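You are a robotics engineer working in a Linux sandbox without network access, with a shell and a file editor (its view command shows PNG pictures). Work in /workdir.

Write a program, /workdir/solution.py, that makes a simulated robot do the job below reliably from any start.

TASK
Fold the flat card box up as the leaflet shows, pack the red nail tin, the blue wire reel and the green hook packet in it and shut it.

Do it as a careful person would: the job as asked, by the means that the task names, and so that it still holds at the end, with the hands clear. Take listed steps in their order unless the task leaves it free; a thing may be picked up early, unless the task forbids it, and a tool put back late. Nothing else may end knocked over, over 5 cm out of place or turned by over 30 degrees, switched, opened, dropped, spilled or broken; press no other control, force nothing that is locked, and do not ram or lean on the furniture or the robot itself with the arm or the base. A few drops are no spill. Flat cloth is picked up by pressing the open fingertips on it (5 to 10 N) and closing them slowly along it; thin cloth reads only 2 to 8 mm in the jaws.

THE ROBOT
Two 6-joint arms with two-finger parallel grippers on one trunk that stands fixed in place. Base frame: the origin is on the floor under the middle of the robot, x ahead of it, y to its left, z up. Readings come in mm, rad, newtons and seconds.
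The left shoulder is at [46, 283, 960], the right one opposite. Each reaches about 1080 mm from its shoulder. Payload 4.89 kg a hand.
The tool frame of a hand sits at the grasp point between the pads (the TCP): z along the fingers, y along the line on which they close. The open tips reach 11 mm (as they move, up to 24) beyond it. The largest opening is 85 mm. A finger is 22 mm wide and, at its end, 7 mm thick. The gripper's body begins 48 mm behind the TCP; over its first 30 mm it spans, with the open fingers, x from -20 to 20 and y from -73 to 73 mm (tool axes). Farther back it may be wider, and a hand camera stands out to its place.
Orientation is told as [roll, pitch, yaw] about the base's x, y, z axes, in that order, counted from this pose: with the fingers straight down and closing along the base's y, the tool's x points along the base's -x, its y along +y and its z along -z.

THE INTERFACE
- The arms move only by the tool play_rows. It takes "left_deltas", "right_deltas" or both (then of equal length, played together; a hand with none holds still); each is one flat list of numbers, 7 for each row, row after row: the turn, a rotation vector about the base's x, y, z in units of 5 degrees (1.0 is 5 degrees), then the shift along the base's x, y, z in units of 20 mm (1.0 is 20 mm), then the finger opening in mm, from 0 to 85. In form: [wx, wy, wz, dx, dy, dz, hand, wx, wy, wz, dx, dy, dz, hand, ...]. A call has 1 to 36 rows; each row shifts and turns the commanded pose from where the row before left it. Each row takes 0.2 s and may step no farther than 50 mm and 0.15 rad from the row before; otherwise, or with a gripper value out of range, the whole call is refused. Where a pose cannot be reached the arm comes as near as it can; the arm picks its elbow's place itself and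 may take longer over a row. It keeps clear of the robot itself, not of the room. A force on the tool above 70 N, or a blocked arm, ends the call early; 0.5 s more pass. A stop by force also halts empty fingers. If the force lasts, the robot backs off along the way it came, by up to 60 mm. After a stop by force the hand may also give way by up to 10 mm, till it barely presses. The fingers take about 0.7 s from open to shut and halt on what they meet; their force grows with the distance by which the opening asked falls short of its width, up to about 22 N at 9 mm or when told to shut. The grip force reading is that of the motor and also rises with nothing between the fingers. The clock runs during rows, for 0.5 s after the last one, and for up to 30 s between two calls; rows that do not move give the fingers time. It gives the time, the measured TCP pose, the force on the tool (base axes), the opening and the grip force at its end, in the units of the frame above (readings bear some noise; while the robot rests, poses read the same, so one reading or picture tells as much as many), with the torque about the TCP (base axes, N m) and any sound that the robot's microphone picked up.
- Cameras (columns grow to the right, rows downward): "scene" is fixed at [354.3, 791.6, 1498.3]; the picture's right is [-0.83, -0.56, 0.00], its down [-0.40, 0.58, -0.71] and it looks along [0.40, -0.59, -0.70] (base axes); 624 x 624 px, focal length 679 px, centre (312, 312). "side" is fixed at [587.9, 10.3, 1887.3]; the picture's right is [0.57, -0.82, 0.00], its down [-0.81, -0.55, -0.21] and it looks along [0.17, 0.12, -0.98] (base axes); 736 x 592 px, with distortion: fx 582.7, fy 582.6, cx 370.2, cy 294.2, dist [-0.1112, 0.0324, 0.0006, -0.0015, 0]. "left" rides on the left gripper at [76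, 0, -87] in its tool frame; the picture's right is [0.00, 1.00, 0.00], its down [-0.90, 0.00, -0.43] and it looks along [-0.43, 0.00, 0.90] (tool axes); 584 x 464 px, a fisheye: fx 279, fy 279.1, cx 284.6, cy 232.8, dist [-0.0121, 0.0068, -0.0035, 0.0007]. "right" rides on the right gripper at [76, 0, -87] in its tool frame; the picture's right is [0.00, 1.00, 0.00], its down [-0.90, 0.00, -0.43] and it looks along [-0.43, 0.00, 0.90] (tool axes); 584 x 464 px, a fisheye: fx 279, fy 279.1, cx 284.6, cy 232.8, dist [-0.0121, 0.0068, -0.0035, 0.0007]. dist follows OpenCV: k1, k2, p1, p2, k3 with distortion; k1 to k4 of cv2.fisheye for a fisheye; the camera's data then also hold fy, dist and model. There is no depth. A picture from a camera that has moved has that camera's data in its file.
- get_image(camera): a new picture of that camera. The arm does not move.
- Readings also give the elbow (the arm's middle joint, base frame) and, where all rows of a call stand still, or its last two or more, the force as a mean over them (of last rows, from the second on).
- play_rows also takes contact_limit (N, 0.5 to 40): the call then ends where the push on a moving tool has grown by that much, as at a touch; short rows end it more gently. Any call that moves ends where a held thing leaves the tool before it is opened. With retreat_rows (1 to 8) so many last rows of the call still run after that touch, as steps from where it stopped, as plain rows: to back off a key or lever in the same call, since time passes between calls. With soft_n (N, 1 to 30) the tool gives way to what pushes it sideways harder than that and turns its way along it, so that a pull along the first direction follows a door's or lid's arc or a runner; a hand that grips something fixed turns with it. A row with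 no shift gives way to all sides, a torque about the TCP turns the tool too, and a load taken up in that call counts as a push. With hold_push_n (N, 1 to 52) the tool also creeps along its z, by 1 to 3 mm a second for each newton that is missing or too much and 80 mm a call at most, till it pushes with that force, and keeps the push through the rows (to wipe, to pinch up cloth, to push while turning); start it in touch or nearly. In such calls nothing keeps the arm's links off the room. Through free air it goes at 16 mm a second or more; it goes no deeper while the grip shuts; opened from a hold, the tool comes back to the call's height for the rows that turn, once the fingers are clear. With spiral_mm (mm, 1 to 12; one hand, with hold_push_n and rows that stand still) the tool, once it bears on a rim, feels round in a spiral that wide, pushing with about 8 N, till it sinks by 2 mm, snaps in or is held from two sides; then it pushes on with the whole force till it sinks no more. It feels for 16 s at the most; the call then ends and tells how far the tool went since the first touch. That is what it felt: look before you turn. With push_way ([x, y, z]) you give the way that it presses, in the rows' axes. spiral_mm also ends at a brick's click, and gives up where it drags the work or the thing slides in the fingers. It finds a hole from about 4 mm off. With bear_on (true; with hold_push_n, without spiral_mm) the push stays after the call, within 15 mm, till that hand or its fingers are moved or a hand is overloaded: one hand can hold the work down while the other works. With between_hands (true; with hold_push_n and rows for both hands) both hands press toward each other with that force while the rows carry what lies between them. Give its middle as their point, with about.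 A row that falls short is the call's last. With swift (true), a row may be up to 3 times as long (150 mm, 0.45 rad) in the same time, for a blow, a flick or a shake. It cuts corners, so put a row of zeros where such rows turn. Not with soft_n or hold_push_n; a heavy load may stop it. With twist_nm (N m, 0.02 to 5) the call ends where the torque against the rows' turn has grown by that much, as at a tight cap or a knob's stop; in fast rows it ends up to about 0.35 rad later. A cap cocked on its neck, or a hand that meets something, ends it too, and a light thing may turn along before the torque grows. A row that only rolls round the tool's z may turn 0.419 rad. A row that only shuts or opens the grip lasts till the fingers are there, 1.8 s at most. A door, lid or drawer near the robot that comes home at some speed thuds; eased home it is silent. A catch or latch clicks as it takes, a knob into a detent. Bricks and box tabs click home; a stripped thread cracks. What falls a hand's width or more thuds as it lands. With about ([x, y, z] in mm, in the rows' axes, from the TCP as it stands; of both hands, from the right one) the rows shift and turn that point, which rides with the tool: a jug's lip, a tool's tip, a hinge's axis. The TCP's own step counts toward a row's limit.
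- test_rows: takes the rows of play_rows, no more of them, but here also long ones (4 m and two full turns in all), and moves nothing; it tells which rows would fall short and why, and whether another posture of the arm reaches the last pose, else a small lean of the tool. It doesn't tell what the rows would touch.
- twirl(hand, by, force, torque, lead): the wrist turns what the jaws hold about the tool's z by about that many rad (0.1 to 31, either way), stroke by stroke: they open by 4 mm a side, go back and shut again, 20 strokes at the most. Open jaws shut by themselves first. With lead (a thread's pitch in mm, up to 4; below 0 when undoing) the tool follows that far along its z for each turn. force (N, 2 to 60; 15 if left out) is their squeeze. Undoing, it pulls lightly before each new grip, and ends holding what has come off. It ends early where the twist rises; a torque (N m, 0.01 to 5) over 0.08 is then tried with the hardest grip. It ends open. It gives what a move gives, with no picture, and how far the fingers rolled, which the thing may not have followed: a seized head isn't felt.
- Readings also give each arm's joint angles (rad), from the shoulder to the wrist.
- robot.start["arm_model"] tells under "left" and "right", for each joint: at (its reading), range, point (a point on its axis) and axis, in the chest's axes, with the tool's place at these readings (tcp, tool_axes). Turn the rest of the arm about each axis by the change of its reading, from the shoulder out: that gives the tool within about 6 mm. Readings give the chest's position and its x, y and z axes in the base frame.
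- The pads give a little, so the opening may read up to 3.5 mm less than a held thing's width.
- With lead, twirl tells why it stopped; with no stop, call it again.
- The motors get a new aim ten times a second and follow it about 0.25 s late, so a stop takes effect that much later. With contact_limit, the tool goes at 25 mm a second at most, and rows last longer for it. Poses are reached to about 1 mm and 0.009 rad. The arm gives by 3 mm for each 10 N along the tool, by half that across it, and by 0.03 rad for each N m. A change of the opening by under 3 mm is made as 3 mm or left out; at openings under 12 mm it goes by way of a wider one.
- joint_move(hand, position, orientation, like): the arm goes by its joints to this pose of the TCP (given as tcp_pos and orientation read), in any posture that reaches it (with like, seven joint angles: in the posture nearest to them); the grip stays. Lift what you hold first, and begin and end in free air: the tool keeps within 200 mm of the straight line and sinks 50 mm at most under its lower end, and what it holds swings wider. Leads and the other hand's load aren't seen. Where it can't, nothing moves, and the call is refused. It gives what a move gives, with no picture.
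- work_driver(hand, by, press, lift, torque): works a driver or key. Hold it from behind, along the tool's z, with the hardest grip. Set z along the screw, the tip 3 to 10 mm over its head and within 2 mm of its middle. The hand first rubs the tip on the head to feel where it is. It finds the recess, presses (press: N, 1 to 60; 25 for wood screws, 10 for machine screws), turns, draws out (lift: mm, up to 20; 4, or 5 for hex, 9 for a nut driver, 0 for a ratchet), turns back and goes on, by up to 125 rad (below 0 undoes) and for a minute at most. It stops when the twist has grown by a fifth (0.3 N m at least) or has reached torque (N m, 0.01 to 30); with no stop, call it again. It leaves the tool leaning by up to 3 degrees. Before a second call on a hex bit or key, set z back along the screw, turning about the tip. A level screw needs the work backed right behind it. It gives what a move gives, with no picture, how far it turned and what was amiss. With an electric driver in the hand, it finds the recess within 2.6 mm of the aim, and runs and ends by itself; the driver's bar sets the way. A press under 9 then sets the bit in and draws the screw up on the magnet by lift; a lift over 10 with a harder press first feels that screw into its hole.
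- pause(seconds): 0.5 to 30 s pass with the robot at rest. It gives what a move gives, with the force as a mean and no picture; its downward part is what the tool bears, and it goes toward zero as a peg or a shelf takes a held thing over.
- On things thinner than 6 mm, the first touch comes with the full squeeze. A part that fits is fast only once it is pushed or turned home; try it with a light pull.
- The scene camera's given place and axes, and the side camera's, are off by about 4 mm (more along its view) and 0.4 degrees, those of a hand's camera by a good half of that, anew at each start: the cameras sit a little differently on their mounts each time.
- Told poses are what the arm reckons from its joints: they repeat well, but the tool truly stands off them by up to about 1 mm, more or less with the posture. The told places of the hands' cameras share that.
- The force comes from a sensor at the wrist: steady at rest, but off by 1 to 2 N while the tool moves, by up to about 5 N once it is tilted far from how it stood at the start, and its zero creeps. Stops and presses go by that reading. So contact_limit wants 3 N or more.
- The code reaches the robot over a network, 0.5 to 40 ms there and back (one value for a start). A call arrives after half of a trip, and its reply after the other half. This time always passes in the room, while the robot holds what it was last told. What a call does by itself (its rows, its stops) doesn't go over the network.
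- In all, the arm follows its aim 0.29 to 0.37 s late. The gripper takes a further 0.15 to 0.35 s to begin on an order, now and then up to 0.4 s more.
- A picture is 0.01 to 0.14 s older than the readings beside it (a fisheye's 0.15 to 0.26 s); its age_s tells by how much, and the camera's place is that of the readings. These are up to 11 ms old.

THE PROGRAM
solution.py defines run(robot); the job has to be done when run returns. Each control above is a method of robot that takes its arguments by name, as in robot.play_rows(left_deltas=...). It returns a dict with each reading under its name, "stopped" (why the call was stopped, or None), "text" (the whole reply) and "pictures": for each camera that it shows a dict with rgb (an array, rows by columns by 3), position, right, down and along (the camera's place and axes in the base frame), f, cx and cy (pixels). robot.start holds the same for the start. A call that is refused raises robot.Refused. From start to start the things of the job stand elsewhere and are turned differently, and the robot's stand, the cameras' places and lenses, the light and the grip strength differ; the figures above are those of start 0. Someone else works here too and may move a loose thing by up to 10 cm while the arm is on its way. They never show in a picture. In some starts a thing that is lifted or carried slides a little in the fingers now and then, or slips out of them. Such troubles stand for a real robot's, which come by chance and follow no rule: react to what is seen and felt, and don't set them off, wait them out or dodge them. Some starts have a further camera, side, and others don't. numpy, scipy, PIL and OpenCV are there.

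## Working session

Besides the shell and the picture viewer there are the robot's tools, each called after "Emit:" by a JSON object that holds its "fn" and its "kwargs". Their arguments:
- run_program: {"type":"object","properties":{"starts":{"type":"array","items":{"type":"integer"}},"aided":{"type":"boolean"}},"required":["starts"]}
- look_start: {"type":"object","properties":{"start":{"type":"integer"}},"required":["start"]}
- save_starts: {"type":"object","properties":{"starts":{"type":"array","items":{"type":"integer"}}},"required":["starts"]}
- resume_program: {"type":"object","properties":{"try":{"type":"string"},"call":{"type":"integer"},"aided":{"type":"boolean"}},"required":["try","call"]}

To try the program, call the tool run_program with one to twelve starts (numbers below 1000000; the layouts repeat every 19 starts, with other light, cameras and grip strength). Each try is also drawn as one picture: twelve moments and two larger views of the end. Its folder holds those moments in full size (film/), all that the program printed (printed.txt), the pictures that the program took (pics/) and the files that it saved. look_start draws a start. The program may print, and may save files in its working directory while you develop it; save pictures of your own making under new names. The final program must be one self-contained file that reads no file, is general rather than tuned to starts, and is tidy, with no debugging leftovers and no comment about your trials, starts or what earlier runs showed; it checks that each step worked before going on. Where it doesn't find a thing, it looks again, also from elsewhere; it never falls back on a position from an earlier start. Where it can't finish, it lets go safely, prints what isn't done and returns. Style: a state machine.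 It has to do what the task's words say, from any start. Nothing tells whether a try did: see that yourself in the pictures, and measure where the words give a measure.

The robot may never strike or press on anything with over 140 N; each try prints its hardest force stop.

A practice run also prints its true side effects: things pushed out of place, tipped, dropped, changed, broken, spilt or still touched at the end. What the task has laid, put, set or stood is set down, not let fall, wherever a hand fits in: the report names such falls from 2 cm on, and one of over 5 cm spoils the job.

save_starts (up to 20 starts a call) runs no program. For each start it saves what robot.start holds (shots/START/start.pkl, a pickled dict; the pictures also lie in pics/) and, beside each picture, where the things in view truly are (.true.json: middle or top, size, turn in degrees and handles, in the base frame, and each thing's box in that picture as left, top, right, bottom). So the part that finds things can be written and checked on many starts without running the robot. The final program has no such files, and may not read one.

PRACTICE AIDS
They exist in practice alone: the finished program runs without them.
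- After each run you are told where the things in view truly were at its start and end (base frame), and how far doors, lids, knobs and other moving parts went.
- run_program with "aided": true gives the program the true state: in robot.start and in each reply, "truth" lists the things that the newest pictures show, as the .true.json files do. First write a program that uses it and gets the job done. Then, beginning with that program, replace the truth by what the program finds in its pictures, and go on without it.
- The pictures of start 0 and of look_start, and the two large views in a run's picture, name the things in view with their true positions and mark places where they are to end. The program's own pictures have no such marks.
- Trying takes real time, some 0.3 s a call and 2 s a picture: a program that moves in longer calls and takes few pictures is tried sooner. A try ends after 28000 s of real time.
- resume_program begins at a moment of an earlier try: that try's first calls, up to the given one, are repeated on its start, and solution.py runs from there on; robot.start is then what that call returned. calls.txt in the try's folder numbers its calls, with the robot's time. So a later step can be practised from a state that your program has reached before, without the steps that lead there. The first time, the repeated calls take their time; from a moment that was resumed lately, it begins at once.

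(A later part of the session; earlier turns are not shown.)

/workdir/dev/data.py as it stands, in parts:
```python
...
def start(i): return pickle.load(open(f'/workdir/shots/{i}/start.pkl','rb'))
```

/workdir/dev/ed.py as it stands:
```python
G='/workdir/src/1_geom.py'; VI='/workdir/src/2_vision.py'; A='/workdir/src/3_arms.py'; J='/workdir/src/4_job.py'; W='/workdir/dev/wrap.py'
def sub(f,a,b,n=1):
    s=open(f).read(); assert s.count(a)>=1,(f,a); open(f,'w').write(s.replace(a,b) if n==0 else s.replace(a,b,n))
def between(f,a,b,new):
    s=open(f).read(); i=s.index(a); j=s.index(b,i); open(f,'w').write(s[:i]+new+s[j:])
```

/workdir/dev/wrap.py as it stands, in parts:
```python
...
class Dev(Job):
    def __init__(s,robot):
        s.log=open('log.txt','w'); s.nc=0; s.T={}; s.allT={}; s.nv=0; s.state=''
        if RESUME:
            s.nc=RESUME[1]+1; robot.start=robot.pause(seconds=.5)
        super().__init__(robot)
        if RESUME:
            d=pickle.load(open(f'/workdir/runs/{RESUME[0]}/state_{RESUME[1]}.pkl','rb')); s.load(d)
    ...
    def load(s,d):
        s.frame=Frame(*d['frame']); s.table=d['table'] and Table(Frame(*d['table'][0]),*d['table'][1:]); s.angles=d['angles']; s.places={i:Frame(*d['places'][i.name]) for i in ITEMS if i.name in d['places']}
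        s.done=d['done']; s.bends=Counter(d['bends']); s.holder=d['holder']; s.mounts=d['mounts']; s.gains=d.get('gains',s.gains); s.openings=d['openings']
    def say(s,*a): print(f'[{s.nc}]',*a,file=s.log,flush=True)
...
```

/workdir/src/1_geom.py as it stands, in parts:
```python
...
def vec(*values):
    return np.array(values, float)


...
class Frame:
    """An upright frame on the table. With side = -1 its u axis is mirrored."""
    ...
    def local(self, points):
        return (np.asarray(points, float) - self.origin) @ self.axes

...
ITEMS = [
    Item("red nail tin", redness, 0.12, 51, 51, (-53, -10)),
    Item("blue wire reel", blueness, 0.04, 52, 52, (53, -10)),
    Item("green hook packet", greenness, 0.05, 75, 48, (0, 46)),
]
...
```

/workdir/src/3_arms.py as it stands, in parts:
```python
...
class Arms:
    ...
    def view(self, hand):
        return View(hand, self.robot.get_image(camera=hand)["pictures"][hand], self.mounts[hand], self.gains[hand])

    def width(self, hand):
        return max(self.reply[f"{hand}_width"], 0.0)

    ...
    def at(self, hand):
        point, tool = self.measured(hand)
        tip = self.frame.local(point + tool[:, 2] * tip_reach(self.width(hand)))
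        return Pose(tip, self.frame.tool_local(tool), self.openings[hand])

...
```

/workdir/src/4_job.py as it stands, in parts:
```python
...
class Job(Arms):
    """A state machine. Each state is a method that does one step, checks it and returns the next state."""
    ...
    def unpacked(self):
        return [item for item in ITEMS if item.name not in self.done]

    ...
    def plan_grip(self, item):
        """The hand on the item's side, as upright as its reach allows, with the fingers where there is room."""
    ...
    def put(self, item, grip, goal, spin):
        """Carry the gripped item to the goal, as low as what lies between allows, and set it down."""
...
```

Emit:
{"fn": "run_program", "kwargs": {"starts": [6,7,9,10,11], "aided": true}}

```text
start 6: the program ran to its end; ended at 997 s after 510 calls; force stops 0; side effects: none; picture: runs/037_start6/film.png
truly, at the start (base frame, mm): flat card box middle [833.0, -89.0, 741.0], turned 8.0 degrees; red nail tin middle [749.0, -340.0, 751.0], turned -58.0 degrees; flat card box inside top [833.0, -87.0, 743.0], turned 8.0 degrees; blue wire reel middle [848.0, -366.0, 751.0], turned -165.0 degrees; green hook packet middle [776.0, 469.0, 751.0], turned 116.0 degrees; flat card box left lid wing middle [683.0, 127.0, 741.0], turned to 0.0 degrees (shut 90.0, open 0.0); flat card box lid flap middle [785.0, 247.0, 741.0], turned to 0.0 degrees (shut 90.0, open 0.0); flat card box left front ear middle [723.0, -223.0, 741.0], turned to -0.0 degrees (shut 90.0, open 0.0); flat card box lid middle [800.0, 140.0, 741.0], turned to 0.0 degrees (shut 90.0, open 0.0); flat card box left back ear middle [690.0, 9.0, 741.0], turned to 0.0 degrees (shut 90.0, open 0.0); flat card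 box left side middle [707.0, -107.0, 741.0], turned to 0.0 degrees (shut 90.0, open 0.0); flat card box back wall middle [817.0, 28.0, 741.0], turned to -0.0 degrees (shut 90.0, open 0.0)
truly, at the end (base frame, mm): flat card box middle [699.0, 59.0, 741.0], turned 17.0 degrees; red nail tin middle [651.0, 29.0, 754.0], turned -39.0 degrees; flat card box inside top [698.0, 60.0, 743.0], turned 17.0 degrees; blue wire reel middle [871.0, -19.0, 766.0], turned 17.0 degrees; green hook packet middle [776.0, 469.0, 751.0], turned 116.0 degrees; flat card box right lid wing middle [720.0, 311.0, 762.0], turned to 93.5 degrees (shut 90.0, open 0.0); flat card box lid flap middle [602.0, 370.0, 762.0], turned to 68.3 degrees (shut 90.0, open 0.0); flat card box lid middle [630.0, 279.0, 741.0], turned to 0.0 degrees (shut 90.0, open 0.0); flat card box right back ear middle [741.0, 164.0, 768.0], turned to 90.3 degrees (shut 90.0, open 0.0); flat card box left lid wing middle [537.0, 254.0, 762.0], turned to 93.3 degrees (shut 90.0, open 0.0); flat card box back wall middle [663.0, 172.0, 741.0], turned to -0.0 degrees (shut 90.0, open 0.0); flat card box left back ear middle [604.0, 121.0, 768.0], turned to 90.5 degrees (shut 90.0, open 0.0); flat card box right side middle [796.0, 89.0, 768.0], turned to 89.9 degrees (shut 90.0, open 0.0); flat card box left front ear middle [656.0, -47.0, 768.0], turned to 89.6 degrees (shut 90.0, open 0.0); flat card box wall top middle [725.0, -26.0, 795.0], turned to 85.3 degrees (shut 90.0, open 0.0); flat card box front wall middle [726.0, -29.0, 768.0], turned to 89.5 degrees (shut 90.0, open 0.0)
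truly, parts that move: flat card box left lid wing turns from 90 (shut) to 0 (open) degrees: 0 at the start, 0 to 156.5 on the way, 93.3 at the end; flat card box lid flap turns from 90 (shut) to 0 (open) degrees: 0 at the start, 0 to 126.4 on the way, 68.3 at the end; flat card box left front ear turns from 90 (shut) to 0 (open) degrees: -0 at the start, -54.6 to 155.4 on the way, 89.6 at the end; flat card box lid turns from 90 (shut) to 0 (open) degrees: 0 at the start, -0.3 to 0.2 on the way, 0 at the end; flat card box left back ear turns from 90 (shut) to 0 (open) degrees: 0 at the start, -54.6 to 155 on the way, 90.5 at the end; flat card box left side turns from 90 (shut) to 0 (open) degrees: 0 at the start, 0 to 153.5 on the way, 90 at the end; flat card box back wall turns from 90 (shut) to 0 (open) degrees: -0 at the start, -0.2 to 0.3 on the way, -0 at the end; flat card box inner wall turns from 90 (shut) to 0 (open) degrees: -0 at the start, -0 to 108.9 on the way, 93.9 at the end
Setback at pack: the blue wire reel was not where it had been seen.
Setback at pack: the blue wire reel was not where it had been seen.
Setback at pack: the blue wire reel was not where it had been seen.
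Setback at pack: the blue wire reel was not where it had been seen.
Setback at pack: the blue wire reel was not where it had been seen.
Setback at pack: the blue wire reel was not where it had been seen.
Setback at pack: the blue wire reel was not where it had been seen.
Setback at pack: the blue wire reel was not where it had been seen.
Setback at pack: the blue wire reel was not where it had been seen.
Giving up at: pack.
Not done: pack the blue wire reel, pack the green hook packet, shut the lid.

start 7: the program ran to its end; ended at 832 s after 336 calls; force stops 0; side effects: none; picture: runs/037_start7/film.png
truly, at the start (base frame, mm): flat card box middle [832.0, -87.0, 741.0], turned 6.0 degrees; red nail tin middle [709.0, -375.0, 751.0], turned 84.0 degrees; flat card box inside top [832.0, -85.0, 743.0], turned 6.0 degrees; blue wire reel middle [905.0, -355.0, 751.0], turned 117.0 degrees; green hook packet middle [744.0, 398.0, 751.0], turned -119.0 degrees; flat card box left lid wing middle [690.0, 134.0, 741.0], turned to 0.0 degrees (shut 90.0, open 0.0); flat card box lid flap middle [796.0, 251.0, 741.0], turned to 0.0 degrees (shut 90.0, open 0.0); flat card box left back ear middle [692.0, 17.0, 741.0], turned to 0.0 degrees (shut 90.0, open 0.0); flat card box lid middle [808.0, 143.0, 741.0], turned to 0.0 degrees (shut 90.0, open 0.0); flat card box left front ear middle [717.0, -217.0, 741.0], turned to -0.0 degrees (shut 90.0, open 0.0); flat card box inner wall middle [850.0, -263.0, 741.0], turned to -0.0 degrees (shut 90.0, open 0.0); flat card box back wall middle [820.0, 31.0, 741.0], turned to -0.0 degrees (shut 90.0, open 0.0); flat card box wall top middle [847.0, -234.0, 741.0], turned to -0.0 degrees (shut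 90.0, open 0.0); flat card box front wall middle [844.0, -204.0, 741.0], turned to -0.0 degrees (shut 90.0, open 0.0); flat card box left side middle [704.0, -100.0, 741.0], turned to 0.0 degrees (shut 90.0, open 0.0); flat card box right lid wing middle [925.0, 159.0, 741.0], turned to 0.0 degrees (shut 90.0, open 0.0)
truly, at the end (base frame, mm): flat card box middle [773.0, -32.0, 741.0], turned -1.0 degrees; red nail tin middle [722.0, -41.0, 754.0], turned 84.0 degrees; flat card box inside top [773.0, -31.0, 743.0], turned -1.0 degrees; blue wire reel middle [826.0, -43.0, 754.0], turned 117.0 degrees; green hook packet middle [773.0, 14.0, 754.0], turned 179.0 degrees; flat card box wall top middle [771.0, -121.0, 795.0], turned to 87.7 degrees (shut 90.0, open 0.0); flat card box front wall middle [771.0, -124.0, 768.0], turned to 89.5 degrees (shut 90.0, open 0.0); flat card box left front ear middle [699.0, -119.0, 768.0], turned to 89.6 degrees (shut 90.0, open 0.0); flat card box inner wall middle [771.0, -117.0, 769.0], turned to 91.5 degrees (shut 90.0, open 0.0); flat card box lid flap middle [771.0, -113.0, 773.0], turned to 87.4 degrees (shut 90.0, open 0.0); flat card box right front ear middle [843.0, -122.0, 768.0], turned to 89.6 degrees (shut 90.0, open 0.0); flat card box left back ear middle [702.0, 58.0, 768.0], turned to 89.5 degrees (shut 90.0, open 0.0); flat card box back wall middle [775.0, 60.0, 768.0], turned to 87.6 degrees (shut 90.0, open 0.0); flat card box lid middle [773.0, -25.0, 795.0], turned to 92.3 degrees (shut 90.0, open 0.0); flat card box right back ear middle [847.0, 54.0, 768.0], turned to 89.5 degrees (shut 90.0, open 0.0); flat card box left lid wing middle [677.0, -27.0, 774.0], turned to 93.4 degrees (shut 90.0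, open 0.0)
truly, parts that move: flat card box left lid wing turns from 90 (shut) to 0 (open) degrees: 0 at the start, 0 to 157.3 on the way, 93.4 at the end; flat card box lid flap turns from 90 (shut) to 0 (open) degrees: 0 at the start, 0 to 122.7 on the way, 87.4 at the end; flat card box left back ear turns from 90 (shut) to 0 (open) degrees: 0 at the start, -42.3 to 155.8 on the way, 89.5 at the end; flat card box lid turns from 90 (shut) to 0 (open) degrees: 0 at the start, -0.8 to 92.3 on the way, 92.3 at the end; flat card box left front ear turns from 90 (shut) to 0 (open) degrees: -0 at the start, -42.3 to 154.4 on the way, 89.6 at the end; flat card box inner wall turns from 90 (shut) to 0 (open) degrees: -0 at the start, -0 to 109.3 on the way, 91.5 at the end; flat card box back wall turns from 90 (shut) to 0 (open) degrees: -0 at the start, -0.1 to 90.5 on the way, 87.6 at the end; flat card box wall top turns from 90 (shut) to 0 (open) degrees: -0 at the start, -0 to 97.8 on the way, 87.7 at the end
Setback at pack: the green hook packet is not between the fingers.
The box is folded, packed and shut.

start 9: the program ran to its end; ended at 763 s after 305 calls; force stops 0; side effects: none; picture: runs/037_start9/film.png
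truly, at the start (base frame, mm): flat card box middle [774.0, 40.0, 741.0], turned -6.0 degrees; red nail tin middle [856.0, -370.0, 751.0], turned 110.0 degrees; flat card box inside top [774.0, 42.0, 743.0], turned -6.0 degrees; blue wire reel middle [847.0, -237.0, 751.0], turned 1.0 degrees; green hook packet middle [840.0, 481.0, 751.0], turned -12.0 degrees; flat card box left lid wing middle [683.0, 286.0, 741.0], turned to 0.0 degrees (shut 90.0, open 0.0); flat card box left front ear middle [634.0, -63.0, 741.0], turned to -0.0 degrees (shut 90.0, open 0.0); flat card box left back ear middle [660.0, 171.0, 741.0], turned to 0.0 degrees (shut 90.0, open 0.0); flat card box lid middle [800.0, 270.0, 741.0], turned to 0.0 degrees (shut 90.0, open 0.0); flat card box lid flap middle [812.0, 378.0, 741.0], turned to 0.0 degrees (shut 90.0, open 0.0); flat card box back wall middle [787.0, 158.0, 741.0], turned to -0.0 degrees (shut 90.0, open 0.0); flat card box inner wall middle [755.0, -136.0, 741.0], turned to -0.0 degrees (shut 90.0, open 0.0); flat card box wall top middle [758.0, -107.0, 741.0], turned to -0.0 degrees (shut 90.0, open 0.0); flat card box front wall middle [761.0, -77.0, 741.0], turned to -0.0 degrees (shut 90.0, open 0.0); flat card box left side middle [647.0, 54.0, 741.0], turned to 0.0 degrees (shut 90.0, open 0.0); flat card box right lid wing middle [917.0, 260.0, 741.0], turned to 0.0 degrees (shut 90.0, open 0.0)
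truly, at the end (base frame, mm): flat card box middle [724.0, -21.0, 741.0], turned 0.0 degrees; red nail tin middle [672.0, -29.0, 754.0], turned 111.0 degrees; flat card box inside top [724.0, -20.0, 743.0], turned 0.0 degrees; blue wire reel middle [779.0, -32.0, 754.0], turned 2.0 degrees; green hook packet middle [725.0, 26.0, 754.0], turned 0.0 degrees; flat card box wall top middle [723.0, -110.0, 795.0], turned to 89.0 degrees (shut 90.0, open 0.0); flat card box front wall middle [723.0, -113.0, 768.0], turned to 89.5 degrees (shut 90.0, open 0.0); flat card box inner wall middle [723.0, -106.0, 769.0], turned to 90.3 degrees (shut 90.0, open 0.0); flat card box lid flap middle [723.0, -102.0, 772.0], turned to 87.3 degrees (shut 90.0, open 0.0); flat card box left front ear middle [651.0, -109.0, 768.0], turned to 89.6 degrees (shut 90.0, open 0.0); flat card box right front ear middle [796.0, -110.0, 768.0], turned to 89.6 degrees (shut 90.0, open 0.0); flat card box back wall middle [725.0, 71.0, 768.0], turned to 87.6 degrees (shut 90.0, open 0.0); flat card box left back ear middle [652.0, 67.0, 768.0], turned to 89.5 degrees (shut 90.0, open 0.0); flat card box right back ear middle [797.0, 67.0, 768.0], turned to 89.5 degrees (shut 90.0, open 0.0); flat card box lid middle [724.0, -14.0, 794.0], turned to 92.5 degrees (shut 90.0, open 0.0); flat card box left lid wing middle [629.0, -17.0, 774.0], turned to 96.4 degrees (shut 90.0, open 0.0)
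truly, parts that move: flat card box left lid wing turns from 90 (shut) to 0 (open) degrees: 0 at the start, 0 to 161.9 on the way, 96.4 at the end; flat card box left front ear turns from 90 (shut) to 0 (open) degrees: -0 at the start, -42 to 154.8 on the way, 89.6 at the end; flat card box left back ear turns from 90 (shut) to 0 (open) degrees: 0 at the start, -42 to 156.2 on the way, 89.5 at the end; flat card box lid turns from 90 (shut) to 0 (open) degrees: 0 at the start, -0.6 to 92.5 on the way, 92.5 at the end; flat card box lid flap turns from 90 (shut) to 0 (open) degrees: 0 at the start, 0 to 123.3 on the way, 87.3 at the end; flat card box back wall turns from 90 (shut) to 0 (open) degrees: -0 at the start, -0.1 to 90.5 on the way, 87.6 at the end; flat card box inner wall turns from 90 (shut) to 0 (open) degrees: -0 at the start, -0 to 109.2 on the way, 90.3 at the end; flat card box wall top turns from 90 (shut) to 0 (open) degrees: -0 at the start, -0 to 96.8 on the way, 89 at the end
The box is folded, packed and shut.

start 10: the program ran to its end; ended at 767 s after 308 calls; force stops 0; side effects: none; picture: runs/037_start10/film.png
truly, at the start (base frame, mm): flat card box middle [799.0, -44.0, 741.0], turned 18.0 degrees; red nail tin middle [729.0, -366.0, 751.0], turned 173.0 degrees; flat card box inside top [798.0, -43.0, 743.0], turned 18.0 degrees; blue wire reel middle [819.0, -351.0, 751.0], turned 20.0 degrees; green hook packet middle [822.0, 359.0, 751.0], turned -58.0 degrees; flat card box left lid wing middle [614.0, 143.0, 741.0], turned to 0.0 degrees (shut 90.0, open 0.0); flat card box left front ear middle [713.0, -195.0, 741.0], turned to -0.0 degrees (shut 90.0, open 0.0); flat card box left back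 ear middle [641.0, 28.0, 741.0], turned to 0.0 degrees (shut 90.0, open 0.0); flat card box lid middle [727.0, 176.0, 741.0], turned to 0.0 degrees (shut 90.0, open 0.0); flat card box lid flap middle [694.0, 279.0, 741.0], turned to 0.0 degrees (shut 90.0, open 0.0); flat card box inner wall middle [853.0, -213.0, 741.0], turned to -0.0 degrees (shut 90.0, open 0.0); flat card box back wall middle [762.0, 68.0, 741.0], turned to -0.0 degrees (shut 90.0, open 0.0); flat card box wall top middle [844.0, -185.0, 741.0], turned to -0.0 degrees (shut 90.0, open 0.0); flat card box left side middle [677.0, -84.0, 741.0], turned to 0.0 degrees (shut 90.0, open 0.0); flat card box front wall middle [835.0, -157.0, 741.0], turned to -0.0 degrees (shut 90.0, open 0.0); flat card box right lid wing middle [838.0, 215.0, 741.0], turned to 0.0 degrees (shut 90.0, open 0.0)
truly, at the end (base frame, mm): flat card box middle [722.0, -28.0, 741.0], turned 0.0 degrees; red nail tin middle [670.0, -39.0, 754.0], turned 173.0 degrees; flat card box inside top [722.0, -26.0, 743.0], turned 0.0 degrees; blue wire reel middle [776.0, -38.0, 754.0], turned 20.0 degrees; green hook packet middle [720.0, 20.0, 754.0], turned 0.0 degrees; flat card box wall top middle [723.0, -117.0, 795.0], turned to 87.6 degrees (shut 90.0, open 0.0); flat card box front wall middle [723.0, -120.0, 768.0], turned to 89.5 degrees (shut 90.0, open 0.0); flat card box inner wall middle [723.0, -113.0, 769.0], turned to 91.7 degrees (shut 90.0, open 0.0); flat card box lid flap middle [723.0, -108.0, 772.0], turned to 87.3 degrees (shut 90.0, open 0.0); flat card box left front ear middle [650.0, -117.0, 768.0], turned to 89.6 degrees (shut 90.0, open 0.0); flat card box right front ear middle [795.0, -116.0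, 768.0], turned to 89.6 degrees (shut 90.0, open 0.0); flat card box back wall middle [722.0, 65.0, 768.0], turned to 87.6 degrees (shut 90.0, open 0.0); flat card box left back ear middle [650.0, 60.0, 768.0], turned to 89.5 degrees (shut 90.0, open 0.0); flat card box lid middle [722.0, -21.0, 794.0], turned to 92.4 degrees (shut 90.0, open 0.0); flat card box left lid wing middle [627.0, -25.0, 774.0], turned to 95.0 degrees (shut 90.0, open 0.0); flat card box right lid wing middle [817.0, -24.0, 774.0], turned to 97.7 degrees (shut 90.0, open 0.0)
truly, parts that move: flat card box left lid wing turns from 90 (shut) to 0 (open) degrees: 0 at the start, 0 to 159.6 on the way, 95 at the end; flat card box left front ear turns from 90 (shut) to 0 (open) degrees: -0 at the start, -36.4 to 155.2 on the way, 89.6 at the end; flat card box left back ear turns from 90 (shut) to 0 (open) degrees: 0 at the start, -36.3 to 156.1 on the way, 89.5 at the end; flat card box lid turns from 90 (shut) to 0 (open) degrees: 0 at the start, -0.8 to 92.4 on the way, 92.4 at the end; flat card box lid flap turns from 90 (shut) to 0 (open) degrees: 0 at the start, 0 to 121.4 on the way, 87.3 at the end; flat card box inner wall turns from 90 (shut) to 0 (open) degrees: -0 at the start, -0 to 101.7 on the way, 91.7 at the end; flat card box back wall turns from 90 (shut) to 0 (open) degrees: -0 at the start, -0.2 to 90.5 on the way, 87.6 at the end; flat card box wall top turns from 90 (shut) to 0 (open) degrees: -0 at the start, -0 to 95.8 on the way, 87.6 at the end
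Setback at clear: the green hook packet is not between the fingers.
The box is folded, packed and shut.

start 11: the program ran to its end; ended at 795 s after 332 calls; force stops 0; side effects: none; picture: runs/037_start11/film.png
truly, at the start (base frame, mm): flat card box middle [797.0, -47.0, 741.0], turned 11.0 degrees; red nail tin middle [848.0, -274.0, 751.0], turned 121.0 degrees; flat card box inside top [797.0, -45.0, 743.0], turned 11.0 degrees; blue wire reel middle [946.0, -378.0, 751.0], turned -1.0 degrees; green hook packet middle [811.0, 514.0, 751.0], turned -60.0 degrees; flat card box left lid wing middle [636.0, 160.0, 741.0], turned to 0.0 degrees (shut 90.0, open 0.0); flat card box lid flap middle [731.0, 286.0, 741.0], turned to 0.0 degrees (shut 90.0, open 0.0); flat card box lid middle [752.0, 180.0, 741.0], turned to 0.0 degrees (shut 90.0, open 0.0); flat card box left front ear middle [695.0, -187.0, 741.0], turned to -0.0 degrees (shut 90.0, open 0.0); flat card box left back ear middle [649.0, 43.0, 741.0], turned to 0.0 degrees (shut 90.0, open 0.0); flat card box left side middle [671.0, -72.0, 741.0], turned to 0.0 degrees (shut 90.0, open 0.0); flat card box back wall middle [774.0, 69.0, 741.0], turned to -0.0 degrees (shut 90.0, open 0.0); flat card box right lid wing middle [867.0, 206.0, 741.0], turned to 0.0 degrees (shut 90.0, open 0.0); flat card box wall top middle [826.0, -192.0, 741.0], turned to -0.0 degrees (shut 90.0, open 0.0); flat card box front wall middle [820.0, -163.0, 741.0], turned to -0.0 degrees (shut 90.0, open 0.0); flat card box inner wall middle [832.0, -221.0, 741.0], turned to -0.0 degrees (shut 90.0, open 0.0)
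truly, at the end (base frame, mm): flat card box middle [775.0, -41.0, 741.0], turned 1.0 degrees; red nail tin middle [722.0, -51.0, 754.0], turned 122.0 degrees; flat card box inside top [775.0, -39.0, 743.0], turned 1.0 degrees; blue wire reel middle [828.0, -48.0, 754.0], turned -1.0 degrees; green hook packet middle [771.0, 6.0, 754.0], turned 2.0 degrees; flat card box wall top middle [777.0, -130.0, 795.0], turned to 90.1 degrees (shut 90.0, open 0.0); flat card box left front ear middle [705.0, -131.0, 768.0], turned to 89.6 degrees (shut 90.0, open 0.0); flat card box front wall middle [777.0, -133.0, 768.0], turned to 89.5 degrees (shut 90.0, open 0.0); flat card box inner wall middle [777.0, -126.0, 768.0], turned to 89.1 degrees (shut 90.0, open 0.0); flat card box lid flap middle [777.0, -121.0, 772.0], turned to 87.1 degrees (shut 90.0, open 0.0); flat card box right front ear middle [849.0, -128.0, 768.0], turned to 89.6 degrees (shut 90.0, open 0.0); flat card box back wall middle [773.0, 51.0, 768.0], turned to 87.7 degrees (shut 90.0, open 0.0); flat card box left back ear middle [701.0, 46.0, 768.0], turned to 89.5 degrees (shut 90.0, open 0.0); flat card box lid middle [775.0, -34.0, 794.0], turned to 92.6 degrees (shut 90.0, open 0.0); flat card box left lid wing middle [681.0, -40.0, 773.0], turned to 96.8 degrees (shut 90.0, open 0.0); flat card box left side middle [674.0, -43.0, 768.0], turned to 90.0 degrees (shut 90.0, open 0.0)
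truly, parts that move: flat card box left lid wing turns from 90 (shut) to 0 (open) degrees: 0 at the start, 0 to 162.2 on the way, 96.8 at the end; flat card box lid flap turns from 90 (shut) to 0 (open) degrees: 0 at the start, 0 to 124.2 on the way, 87.1 at the end; flat card box lid turns from 90 (shut) to 0 (open) degrees: 0 at the start, -0.8 to 92.6 on the way, 92.6 at the end; flat card box left front ear turns from 90 (shut) to 0 (open) degrees: -0 at the start, -58.3 to 155.1 on the way, 89.6 at the end; flat card box left back ear turns from 90 (shut) to 0 (open) degrees: 0 at the start, -58.3 to 155.8 on the way, 89.5 at the end; flat card box left side turns from 90 (shut) to 0 (open) degrees: 0 at the start, 0 to 154.6 on the way, 90 at the end; flat card box back wall turns from 90 (shut) to 0 (open) degrees: -0 at the start, -0.1 to 90.5 on the way, 87.7 at the end; flat card box right lid wing turns from 90 (shut) to 0 (open) degrees: 0 at the start, 0 to 164.8 on the way, 98.4 at the end
Setback at front_wall: the finger cannot get under the front wall.
Setback at front_wall: the finger cannot get under the front wall.
The box is folded, packed and shut.
```

```bash
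cd /workdir; sed -n '/item red nail/,$p' runs/037_start6/log.txt | grep -A14 "STATE pack" | sed -n 1,26p | cut -c1-160; grep -n "pack" runs/037_start6/moves.txt | sed -n 14,32p | cut -c1-190
```

```text
[207] STATE pack t 561.9
[210]    track [727.  -36.4 739. ] -0.5 q 0.74 err -0.0 -1.9 -0.02
[213]    item blue wire reel [ 849.  -366.4] local [ 124.9 -328.9] ('err', array([ 1. , -0.4]), '')
[238] SETBACK the blue wire reel was not where it had been seen
[238] STATE recover t 611.2
[249]    track [698.7  56.5 739. ] 17.1 q 0.84 err -0.1 -2.4 -0.31
[249] STATE pack t 624.1
[252]    track [699.   57.2 739. ] 17.4 q 0.81 err -0.1 -1.6 -0.06
[270] SETBACK the blue wire reel was not where it had been seen
[270] STATE recover t 658.6
[281]    track [699.3  56.9 739. ] 17.3 q 0.86 err 0.4 -2.1 -0.13
[281] STATE pack t 671.5
[284]    track [699.1  57.3 739. ] 17.4 q 0.80 err -0.0 -1.4 -0.06
[302] SETBACK the blue wire reel was not where it had been seen
[302] STATE recover t 703.3
[313]    track [700.2  57.1 739. ] 17.3 q 0.83 err 1.4 -1.9 -0.08
[313] STATE pack t 716.0
[316]    track [699.1  57.5 739. ] 17.4 q 0.81 err -0.0 -1.3 0.02
[334] SETBACK the blue wire reel was not where it had been seen
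[334] STATE recover t 748.0
[345]    track [698.6  56.1 739. ] 17.1 q 0.84 err -0.2 -2.9 -0.33
[345] STATE pack t 760.9
[348]    track [698.9  57.2 739. ] 17.3 q 0.78 err -0.1 -1.5 -0.09
[366] SETBACK the blue wire reel was not where it had been seen
[366] STATE recover t 793.0
[377]    track [699.5  56.7 739. ] 17.3 q 0.87 err 0.7 -2.2 -0.12
165:[208] t=564.8 pack left tip [ 35.7 419.4 175.9] F [-0.1  0.2  0.4] w 0.0 right tip [  34.1 -215.   175.1] F [-1.3 -0.3  1.3] w 0.0 
166:[211] t=568.0 pack left tip [-10.5 436.1 202.3] F [0.5 0.1 0. ] w 85.1 
167:[212] t=570.4 pack right tip [ 123.9 -331.5  100.1] F [-0.4 -0.4  0.8] w 85.1 
168:[214] t=572.2 pack right tip [ 123.7 -329.4   33.6] F [-0.3 -0.2  0.2] w 74.2 
169:[215] t=573.9 pack right tip [ 123.5 -329.5   11.6] F [-0.5 -0.2  0.3] w 74.2 
170:[216] t=576.4 pack right tip [ 124.2 -329.5    5.9] F [-0.5 -0.1  0.4] w 51.2 
171:[217] t=581.5 pack right tip [53.6 -9.7 57.4] F [-4.3 -7.7 39.2] w 49.9 
172:[218] t=582.6 pack right tip [54.8 -9.2 57.8] F [-0.6 -1.5  3.5] w 49.9  the force on the tool changed by as muc
173:[219] t=584.6 pack right tip [54.3 -9.2 59.4] F [ 0.2 -0.1  0.7] w 65.6 
174:[220] t=586.5 pack right tip [ 54.2  -9.6 136.2] F [ 0.1 -0.1 -0.1] w 65.6 
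175:[221] t=587.9 pack left tip [-10.1 435.8 202.5] F [0.1 0.2 0.2] w 85.1 
176:[222] t=589.8 pack right tip [ 53.6 -10.2 101.9] F [-0.7 -0.1  0.8] w 85.1 
177:[224] t=591.1 pack left tip [-10.2 435.9 202.4] F [0.2 0.2 0.2] w 85.1 
178:[225] t=594.0 pack right tip [-25.3 -61.3 101.9] F [-0.4 -0.1  0.7] w 85.1 
179:[227] t=595.5 pack left tip [-10.1 435.8 202.6] F [-0.   0.7 -0.1] w 85.1 
180:[228] t=599.8 pack right tip [-24.3  19.5 101.6] F [-0.3  0.2  0.8] w 85.1 
181:[230] t=601.2 pack left tip [-10.2 435.9 202.5] F [0.3 0.2 0.7] w 85.1 
182:[231] t=604.1 pack right tip [-25.1 -20.6 101.8] F [-0.5 -0.1  0.8] w 85.1 
183:[233] t=608.2 pack left tip [ 59.8 446.4 291.4] F [-0.6  0.2 -0.4] w 85.1 right tip [  66.6 -372.9  289.9] F [-0.9 -0.3  0.6] w 85.1 
```

```bash
cd /workdir; cat > /tmp/x.txt <<'E'
RESUME=('037_start6',207); HALT=True; STOP=('shut','recover')
def go(s,hand,*route,**k):
    if not(s.carrying and len(route)>3): return Job.go(s,hand,*route,**k)
    for i in range(0,len(route),3):
        Job.go(s,hand,*route[i:i+3],**k); s.view(hand); it=s.unpacked()[0]; t=s.T.get(it.name,{})
        s.say('carry',s.at(hand).tip,'w',s.width(hand),'item-tip',s.frame.local(t.get('centre',(0,0,0)))-s.at(hand).tip,{k:v for k,v in t.items() if k in('yaw','tilt','up')},s.reply[hand+'_ft_force'],s.reply[hand+'_torque'])
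Dev.go=go
E
./D "$(cat /tmp/x.txt)"; python3 - <<'E'
import pickle
d=pickle.load(open('/workdir/runs/037_start6/view_223.pkl','rb')); print(d['allT']['blue wire reel'])
E
```

```text
{'name': 'blue wire reel', 'centre': [871.0, -19.0, 766.0], 'size': [52.0, 52.0, 22.0], 'yaw': 17.0, 'tilt': 90, 'foot_top_z': [732.0, 800.0]}
```

Emit:
{"fn": "resume_program", "kwargs": {"try": "037_start6", "call": 207, "aided": true}}

```text
start 6: the program crashed; ended at 563 s after 1 calls; force stops 0; side effects: none; picture: runs/038_start6/film.png
truly, at the start (base frame, mm): flat card box middle [833.0, -89.0, 741.0], turned 8.0 degrees; red nail tin middle [749.0, -340.0, 751.0], turned -58.0 degrees; flat card box inside top [833.0, -87.0, 743.0], turned 8.0 degrees; blue wire reel middle [848.0, -366.0, 751.0], turned -165.0 degrees; green hook packet middle [776.0, 469.0, 751.0], turned 116.0 degrees; flat card box left lid wing middle [683.0, 127.0, 741.0], turned to 0.0 degrees (shut 90.0, open 0.0); flat card box lid flap middle [785.0, 247.0, 741.0], turned to 0.0 degrees (shut 90.0, open 0.0); flat card box left front ear middle [723.0, -223.0, 741.0], turned to -0.0 degrees (shut 90.0, open 0.0); flat card box lid middle [800.0, 140.0, 741.0], turned to 0.0 degrees (shut 90.0, open 0.0); flat card box left back ear middle [690.0, 9.0, 741.0], turned to 0.0 degrees (shut 90.0, open 0.0); flat card box left side middle [707.0, -107.0, 741.0], turned to 0.0 degrees (shut 90.0, open 0.0); flat card box back wall middle [817.0, 28.0, 741.0], turned to -0.0 degrees (shut 90.0, open 0.0)
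truly, at the end (base frame, mm): flat card box middle [727.0, -35.0, 741.0], turned -1.0 degrees; red nail tin middle [671.0, -46.0, 754.0], turned -57.0 degrees; flat card box inside top [727.0, -33.0, 743.0], turned -1.0 degrees; blue wire reel middle [848.0, -366.0, 751.0], turned -165.0 degrees; green hook packet middle [776.0, 469.0, 751.0], turned 116.0 degrees; flat card box left side middle [625.0, -34.0, 768.0], turned to 90.0 degrees (shut 90.0, open 0.0); flat card box wall top middle [726.0, -123.0, 795.0], turned to 85.5 degrees (shut 90.0, open 0.0); flat card box left front ear middle [654.0, -122.0, 768.0], turned to 89.6 degrees (shut 90.0, open 0.0); flat card box inner wall middle [726.0, -119.0, 769.0], turned to 93.7 degrees (shut 90.0, open 0.0); flat card box front wall middle [726.0, -126.0, 768.0], turned to 89.5 degrees (shut 90.0, open 0.0); flat card box left back ear middle [655.0, 54.0, 768.0], turned to 90.8 degrees (shut 90.0, open 0.0); flat card box right front ear middle [798.0, -124.0, 768.0], turned to 89.6 degrees (shut 90.0, open 0.0); flat card box right side middle [828.0, -35.0, 768.0], turned to 89.9 degrees (shut 90.0, open 0.0); flat card box back wall middle [728.0, 84.0, 742.0], turned to 0.0 degrees (shut 90.0, open 0.0); flat card box right back ear middle [799.0, 53.0, 768.0], turned to 90.7 degrees (shut 90.0, open 0.0); flat card box lid flap middle [729.0, 291.0, 762.0], turned to 68.5 degrees (shut 90.0, open 0.0)
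truly, parts that move: flat card box left lid wing turns from 90 (shut) to 0 (open) degrees: 0 at the start, 0 to 156.5 on the way, 93.4 at the end; flat card box lid flap turns from 90 (shut) to 0 (open) degrees: 0 at the start, 0 to 126.4 on the way, 68.5 at the end; flat card box left front ear turns from 90 (shut) to 0 (open) degrees: -0 at the start, -54.6 to 155.4 on the way, 89.6 at the end; flat card box lid turns from 90 (shut) to 0 (open) degrees: 0 at the start, -0.3 to 0.2 on the way, 0.1 at the end; flat card box left back ear turns from 90 (shut) to 0 (open) degrees: 0 at the start, -54.6 to 155 on the way, 90.8 at the end; flat card box left side turns from 90 (shut) to 0 (open) degrees: 0 at the start, 0 to 153.5 on the way, 90 at the end; flat card box back wall turns from 90 (shut) to 0 (open) degrees: -0 at the start, -0.2 to 0.3 on the way, 0 at the end; flat card box inner wall turns from 90 (shut) to 0 (open) degrees: -0 at the start, -0 to 108.9 on the way, 93.7 at the end
Traceback (most recent call last):
  File "solution.py", line 1446, in run
    d=Dev(robot)
  File "solution.py", line 1385, in __init__
    super().__init__(robot)
    ~~~~~~~~~~~~~~~~^^^^^^^
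  File "solution.py", line 748, in __init__
    super().__init__(robot)
    ~~~~~~~~~~~~~~~~^^^^^^^
  File "solution.py", line 513, in __init__
    self.bases = {hand: vec(*robot.start["chest position"]) + robot.start["arm_model"][hand]["point"][0] for hand in HANDS}
                                                              ~~~~~~~~~~~^^^^^^^^^^^^^
KeyError: 'arm_model'
```

```bash
cd /workdir; cut -c1-200 $(ls -d runs/* | tail -1)/log.txt
```

```text
(no output)
```

```bash
cd /workdir; PYTHONPATH=dev python3 - <<'E'
from ed import *
sub(W,"robot.start=robot.pause(seconds=.5)","robot.start=dict(robot.pause(seconds=.5),arm_model=pickle.load(open('/workdir/shots/0/start.pkl','rb'))['arm_model'])")
E
./D "$(cat /tmp/x.txt)"
```

```text
(no output)
```

Emit:
{"fn": "resume_program", "kwargs": {"try": "037_start6", "call": 207, "aided": true}}

```text
start 6: the program ran to its end; ended at 614 s after 41 calls; force stops 0; side effects: none; picture: runs/039_start6/film.png
truly, at the start (base frame, mm): flat card box middle [833.0, -89.0, 741.0], turned 8.0 degrees; red nail tin middle [749.0, -340.0, 751.0], turned -58.0 degrees; flat card box inside top [833.0, -87.0, 743.0], turned 8.0 degrees; blue wire reel middle [848.0, -366.0, 751.0], turned -165.0 degrees; green hook packet middle [776.0, 469.0, 751.0], turned 116.0 degrees; flat card box left lid wing middle [683.0, 127.0, 741.0], turned to 0.0 degrees (shut 90.0, open 0.0); flat card box lid flap middle [785.0, 247.0, 741.0], turned to 0.0 degrees (shut 90.0, open 0.0); flat card box left front ear middle [723.0, -223.0, 741.0], turned to -0.0 degrees (shut 90.0, open 0.0); flat card box lid middle [800.0, 140.0, 741.0], turned to 0.0 degrees (shut 90.0, open 0.0); flat card box left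 back ear middle [690.0, 9.0, 741.0], turned to 0.0 degrees (shut 90.0, open 0.0); flat card box left side middle [707.0, -107.0, 741.0], turned to 0.0 degrees (shut 90.0, open 0.0); flat card box back wall middle [817.0, 28.0, 741.0], turned to -0.0 degrees (shut 90.0, open 0.0)
truly, at the end (base frame, mm): flat card box middle [727.0, -35.0, 741.0], turned -1.0 degrees; red nail tin middle [671.0, -46.0, 754.0], turned -57.0 degrees; flat card box inside top [727.0, -33.0, 743.0], turned -1.0 degrees; blue wire reel middle [780.0, -47.0, 754.0], turned -166.0 degrees; green hook packet middle [711.0, 502.0, 751.0], turned 113.0 degrees; flat card box lid flap middle [729.0, 291.0, 762.0], turned to 68.5 degrees (shut 90.0, open 0.0); flat card box right lid wing middle [824.0, 199.0, 762.0], turned to 93.6 degrees (shut 90.0, open 0.0); flat card box lid middle [729.0, 197.0, 742.0], turned to -0.0 degrees (shut 90.0, open 0.0); flat card box left lid wing middle [633.0, 201.0, 762.0], turned to 93.4 degrees (shut 90.0, open 0.0); flat card box wall top middle [726.0, -123.0, 795.0], turned to 85.5 degrees (shut 90.0, open 0.0); flat card box front wall middle [726.0, -126.0, 768.0], turned to 89.5 degrees (shut 90.0, open 0.0); flat card box inner wall middle [726.0, -119.0, 769.0], turned to 93.7 degrees (shut 90.0, open 0.0); flat card box back wall middle [728.0, 84.0, 742.0], turned to 0.0 degrees (shut 90.0, open 0.0); flat card box right back ear middle [800.0, 53.0, 768.0], turned to 90.7 degrees (shut 90.0, open 0.0); flat card box left side middle [625.0, -34.0, 768.0], turned to 90.0 degrees (shut 90.0, open 0.0); flat card box right side middle [828.0, -35.0, 768.0], turned to 89.9 degrees (shut 90.0, open 0.0)
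truly, parts that move: flat card box left lid wing turns from 90 (shut) to 0 (open) degrees: 0 at the start, 0 to 93.4 on the way, 93.4 at the end; flat card box lid flap turns from 90 (shut) to 0 (open) degrees: 0 at the start, 0 to 68.5 on the way, 68.5 at the end; flat card box left front ear turns from 90 (shut) to 0 (open) degrees: -0 at the start, -0 to 89.6 on the way, 89.6 at the end; flat card box lid turns from 90 (shut) to 0 (open) degrees: 0 at the start, 0 to 0 on the way, -0 at the end; flat card box left back ear turns from 90 (shut) to 0 (open) degrees: 0 at the start, 0 to 90.8 on the way, 90.8 at the end; flat card box left side turns from 90 (shut) to 0 (open) degrees: 0 at the start, 0 to 90 on the way, 90 at the end; flat card box back wall turns from 90 (shut) to 0 (open) degrees: -0 at the start, -0 to -0 on the way, 0 at the end; flat card box wall top turns from 90 (shut) to 0 (open) degrees: 85.5 at the start, 85.5 to 85.5 on the way, 85.5 at the end
```

```bash
cd /workdir; cut -c1-200 $(ls -d runs/* | tail -1)/log.txt
```

```text
[208] STATE survey t 562.9
[208]    survey [725.5 -36.6 739. ] -0.7 None table [656.8   0.  739. ] 0.0 (np.float64(-511.485), np.float64(673.485)) []
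[208] STATE pack t 562.9
[211]    track [727.6 -36.9 739. ] -0.4 q 0.74 err 0.6 -2.4 0.14
[214]    item blue wire reel [ 848.7 -366.5] local [ 123.1 -328.9] ('err', array([ 0.7, -0.5]), '')
[219] carry [ 115.2 -290.6   17.3] w 51.2 item-tip [-1.  -0.8  5.7] {'yaw': -166.0, 'tilt': 0} [0.1, -0.4, -0.6] [0.06, 0.0, 0.02]
[221] carry [ 102.9 -234.7   17.6] w 51.2 item-tip [-1.1 -0.7  6.4] {'yaw': -166.0, 'tilt': 0} [-0.1, 0.1, -0.6] [-0.01, -0.06, 0.01]
[223] carry [  90.6 -178.2   72.4] w 51.2 item-tip [-1.1 -0.3  6.6] {'yaw': -166.0, 'tilt': 0} [-0.3, -0.3, -0.3] [0.04, -0.06, 0.04]
[225] carry [  78.4 -121.9   73.2] w 51.2 item-tip [-1.3 -0.7  5.8] {'yaw': -166.0, 'tilt': 0} [-0.5, -0.1, -0.2] [0.01, -0.1, 0.01]
[227] carry [ 65.5 -65.7  73. ] w 51.2 item-tip [-1.7  0.   6. ] {'yaw': -166.0, 'tilt': 0} [-0.5, -0.1, -0.4] [0.0, -0.08, 0.01]
[229] carry [53.5 -9.7 73.1] w 51.2 item-tip [-1.1 -0.1  5.9] {'yaw': -166.0, 'tilt': 0} [0.1, -0.6, -0.5] [0.08, 0.0, 0.01]
[231] carry [53.4 -9.5 35.1] w 51.2 item-tip [-1.  -0.2  5.9] {'yaw': -166.0, 'tilt': 0} [-0.2, 0.0, -0.7] [-0.02, -0.04, 0.03]
[237]    item blue wire reel [781.2 -47.5] local [ 53.6 -10.2] ('err', array([ 1.2, -0.5]), '')
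[237] STATE pack t 597.2
[240]    track [726.8 -36.6 739. ] -0.6 q 0.81 err -0.2 -2.0 -0.11
[243]    item green hook packet [775.9 469.2] local [ 43.8 506.3] ('err', array([-0.1,  0.2]), np.float64(0.0))
[246] SETBACK the green hook packet is not between the fingers
[248] {'flat card box': None, 'red nail tin': None, 'inside': None, 'blue wire reel': None, 'green hook packet': None, 'wall top': 85.5, 'lid flap': 68.5, 'front wall': 89.5, 'right front ear': 89.6, 
[248] END t 614.0
```

```bash
cd /workdir; sed -n '215,220p' runs/037_start6/calls.txt | cut -c1-260; ls runs/037_start6/film runs/039_start6/film; cat > /tmp/x.txt <<'E'
RESUME=('037_start6',207)
def run(robot):
    class Rb:
        start=dict(robot.start,arm_model=pickle.load(open('/workdir/shots/0/start.pkl','rb'))['arm_model']); Refused=robot.Refused; play_rows=robot.play_rows; get_image=robot.get_image
    s=Job(Rb); Dev.load(s,pickle.load(open('/workdir/runs/037_start6/state_207.pkl','rb')))
    s.frame=Frame((727,-36.4,739),-0.5); it=ITEMS[1]; s.places[it]=Frame((849,-366.4,739)); s.openings['right']=52
    s.set_down=lambda *a:None; s.look_at_item=lambda *a:None
    s.put(it,s.plan_grip(it),vec(53,-10,3),0); print(s.reply['text'][:600]); r=robot.get_image(camera='right'); print([t for t in r['truth'] if 'reel' in t['name']])
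E
./D "$(cat /tmp/x.txt)"
```

```text
215 573.9 s play_rows
216 576.4 s play_rows
217 581.5 s play_rows
218 582.6 s play_rows
219 584.6 s play_rows
220 586.5 s play_rows
runs/037_start6/film:
00_0s.png
01_42s.png
02_71s.png
03_113s.png
04_179s.png
05_230s.png
06_326s.png
07_409s.png
08_574s.png
09_793s.png
10_880s.png
11_997s.png

runs/039_start6/film:
00_562s.png
01_562s.png
02_592s.png
03_592s.png
04_592s.png
05_592s.png
06_614s.png
07_614s.png
08_614s.png
09_614s.png
10_614s.png
11_614s.png
```

Emit:
{"fn": "resume_program", "kwargs": {"try": "037_start6", "call": 216, "aided": true}}

```text
start 6: the program ran to its end; ended at 582 s after 2 calls; force stops 0; side effects: kit wire is still touched; picture: runs/040_start6/film.png
truly, at the start (base frame, mm): flat card box middle [833.0, -89.0, 741.0], turned 8.0 degrees; red nail tin middle [749.0, -340.0, 751.0], turned -58.0 degrees; flat card box inside top [833.0, -87.0, 743.0], turned 8.0 degrees; blue wire reel middle [848.0, -366.0, 751.0], turned -165.0 degrees; green hook packet middle [776.0, 469.0, 751.0], turned 116.0 degrees; flat card box left lid wing middle [683.0, 127.0, 741.0], turned to 0.0 degrees (shut 90.0, open 0.0); flat card box lid flap middle [785.0, 247.0, 741.0], turned to 0.0 degrees (shut 90.0, open 0.0); flat card box left front ear middle [723.0, -223.0, 741.0], turned to -0.0 degrees (shut 90.0, open 0.0); flat card box lid middle [800.0, 140.0, 741.0], turned to 0.0 degrees (shut 90.0, open 0.0); flat card box left back ear middle [690.0, 9.0, 741.0], turned to 0.0 degrees (shut 90.0, open 0.0); flat card box left side middle [707.0, -107.0, 741.0], turned to 0.0 degrees (shut 90.0, open 0.0); flat card box back wall middle [817.0, 28.0, 741.0], turned to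 -0.0 degrees (shut 90.0, open 0.0)
truly, at the end (base frame, mm): flat card box middle [727.0, -35.0, 741.0], turned -1.0 degrees; red nail tin middle [671.0, -46.0, 754.0], turned -57.0 degrees; flat card box inside top [727.0, -33.0, 743.0], turned -1.0 degrees; blue wire reel middle [779.0, -47.0, 780.0], turned -166.0 degrees; green hook packet middle [776.0, 469.0, 751.0], turned 116.0 degrees; flat card box right side middle [828.0, -35.0, 768.0], turned to 89.9 degrees (shut 90.0, open 0.0); flat card box right front ear middle [798.0, -124.0, 768.0], turned to 89.6 degrees (shut 90.0, open 0.0); flat card box wall top middle [726.0, -123.0, 795.0], turned to 85.5 degrees (shut 90.0, open 0.0); flat card box inner wall middle [726.0, -119.0, 769.0], turned to 93.7 degrees (shut 90.0, open 0.0); flat card box front wall middle [726.0, -126.0, 768.0], turned to 89.5 degrees (shut 90.0, open 0.0); flat card box right back ear middle [799.0, 53.0, 768.0], turned to 90.7 degrees (shut 90.0, open 0.0); flat card box left front ear middle [654.0, -122.0, 768.0], turned to 89.6 degrees (shut 90.0, open 0.0); flat card box back wall middle [728.0, 84.0, 742.0], turned to 0.0 degrees (shut 90.0, open 0.0); flat card box left side middle [625.0, -34.0, 768.0], turned to 90.0 degrees (shut 90.0, open 0.0); flat card box left back ear middle [655.0, 54.0, 768.0], turned to 90.8 degrees (shut 90.0, open 0.0); flat card box lid flap middle [729.0, 291.0, 762.0], turned to 68.5 degrees (shut 90.0, open 0.0)
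truly, parts that move: flat card box left lid wing turns from 90 (shut) to 0 (open) degrees: 0 at the start, 0 to 93.4 on the way, 93.4 at the end; flat card box lid flap turns from 90 (shut) to 0 (open) degrees: 0 at the start, 0 to 68.5 on the way, 68.5 at the end; flat card box left front ear turns from 90 (shut) to 0 (open) degrees: -0 at the start, -0 to 89.6 on the way, 89.6 at the end; flat card box lid turns from 90 (shut) to 0 (open) degrees: 0 at the start, 0 to 0 on the way, -0 at the end; flat card box left back ear turns from 90 (shut) to 0 (open) degrees: 0 at the start, 0 to 90.8 on the way, 90.8 at the end; flat card box left side turns from 90 (shut) to 0 (open) degrees: 0 at the start, 0 to 90 on the way, 90 at the end; flat card box back wall turns from 90 (shut) to 0 (open) degrees: -0 at the start, -0 to -0 on the way, 0 at the end; flat card box wall top turns from 90 (shut) to 0 (open) degrees: 85.5 at the start, 85.5 to 85.5 on the way, 85.5 at the end
time_s: 581.6
left_tcp_pos: [720.7, 399.6, 952.4]
left_orientation: [-0.004, 0.007, 0.0]
left_ft_force: [0.9, 0.7, 0.1]
left_torque: [-0.1, 0.12, 0.0]
left_width: 85.1
left_grasp_force: 0.2
left_joint angles: [-0.175, 0.452, 0.0, 1.503, 1.948, 1.569, -0.175]
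left_elbow: [243.9, 445.0, 1341.8]
right_tcp_pos: [776.0, -46.4, 795.0]
right_orientation: [0.002, -0.14, -0.011]
right_ft_force: [-0.3, 0.2, -0.4]
right_torque: [-0.04, -0.06, 0.01]
right_width: 51.2
right_grasp_force: 31.6
right_joint angles: [0.328, 0.897, 0.0, 1.22, 2.25, 1.616, 0.335]
right_elbow: [371.8, -306.0, 1225.1]
right joints 
[{'name': 'blue wire reel', 'centre': [779.0, -47.0, 780.0], 'size': [52.0, 52.0, 22.0], 'yaw': -166.0, 'tilt': 0, 'foot_top_z': [769.0, 791.0]}]
```

```bash
cd /workdir; cat > solution.py <<'E'
def run(robot):
    r=robot.get_image(camera='right'); print([t for t in r['truth'] if 'reel' in t['name']], robot.start['right_tcp_pos']); robot.get_image(camera='scene')
E
```

```text
(no output)
```

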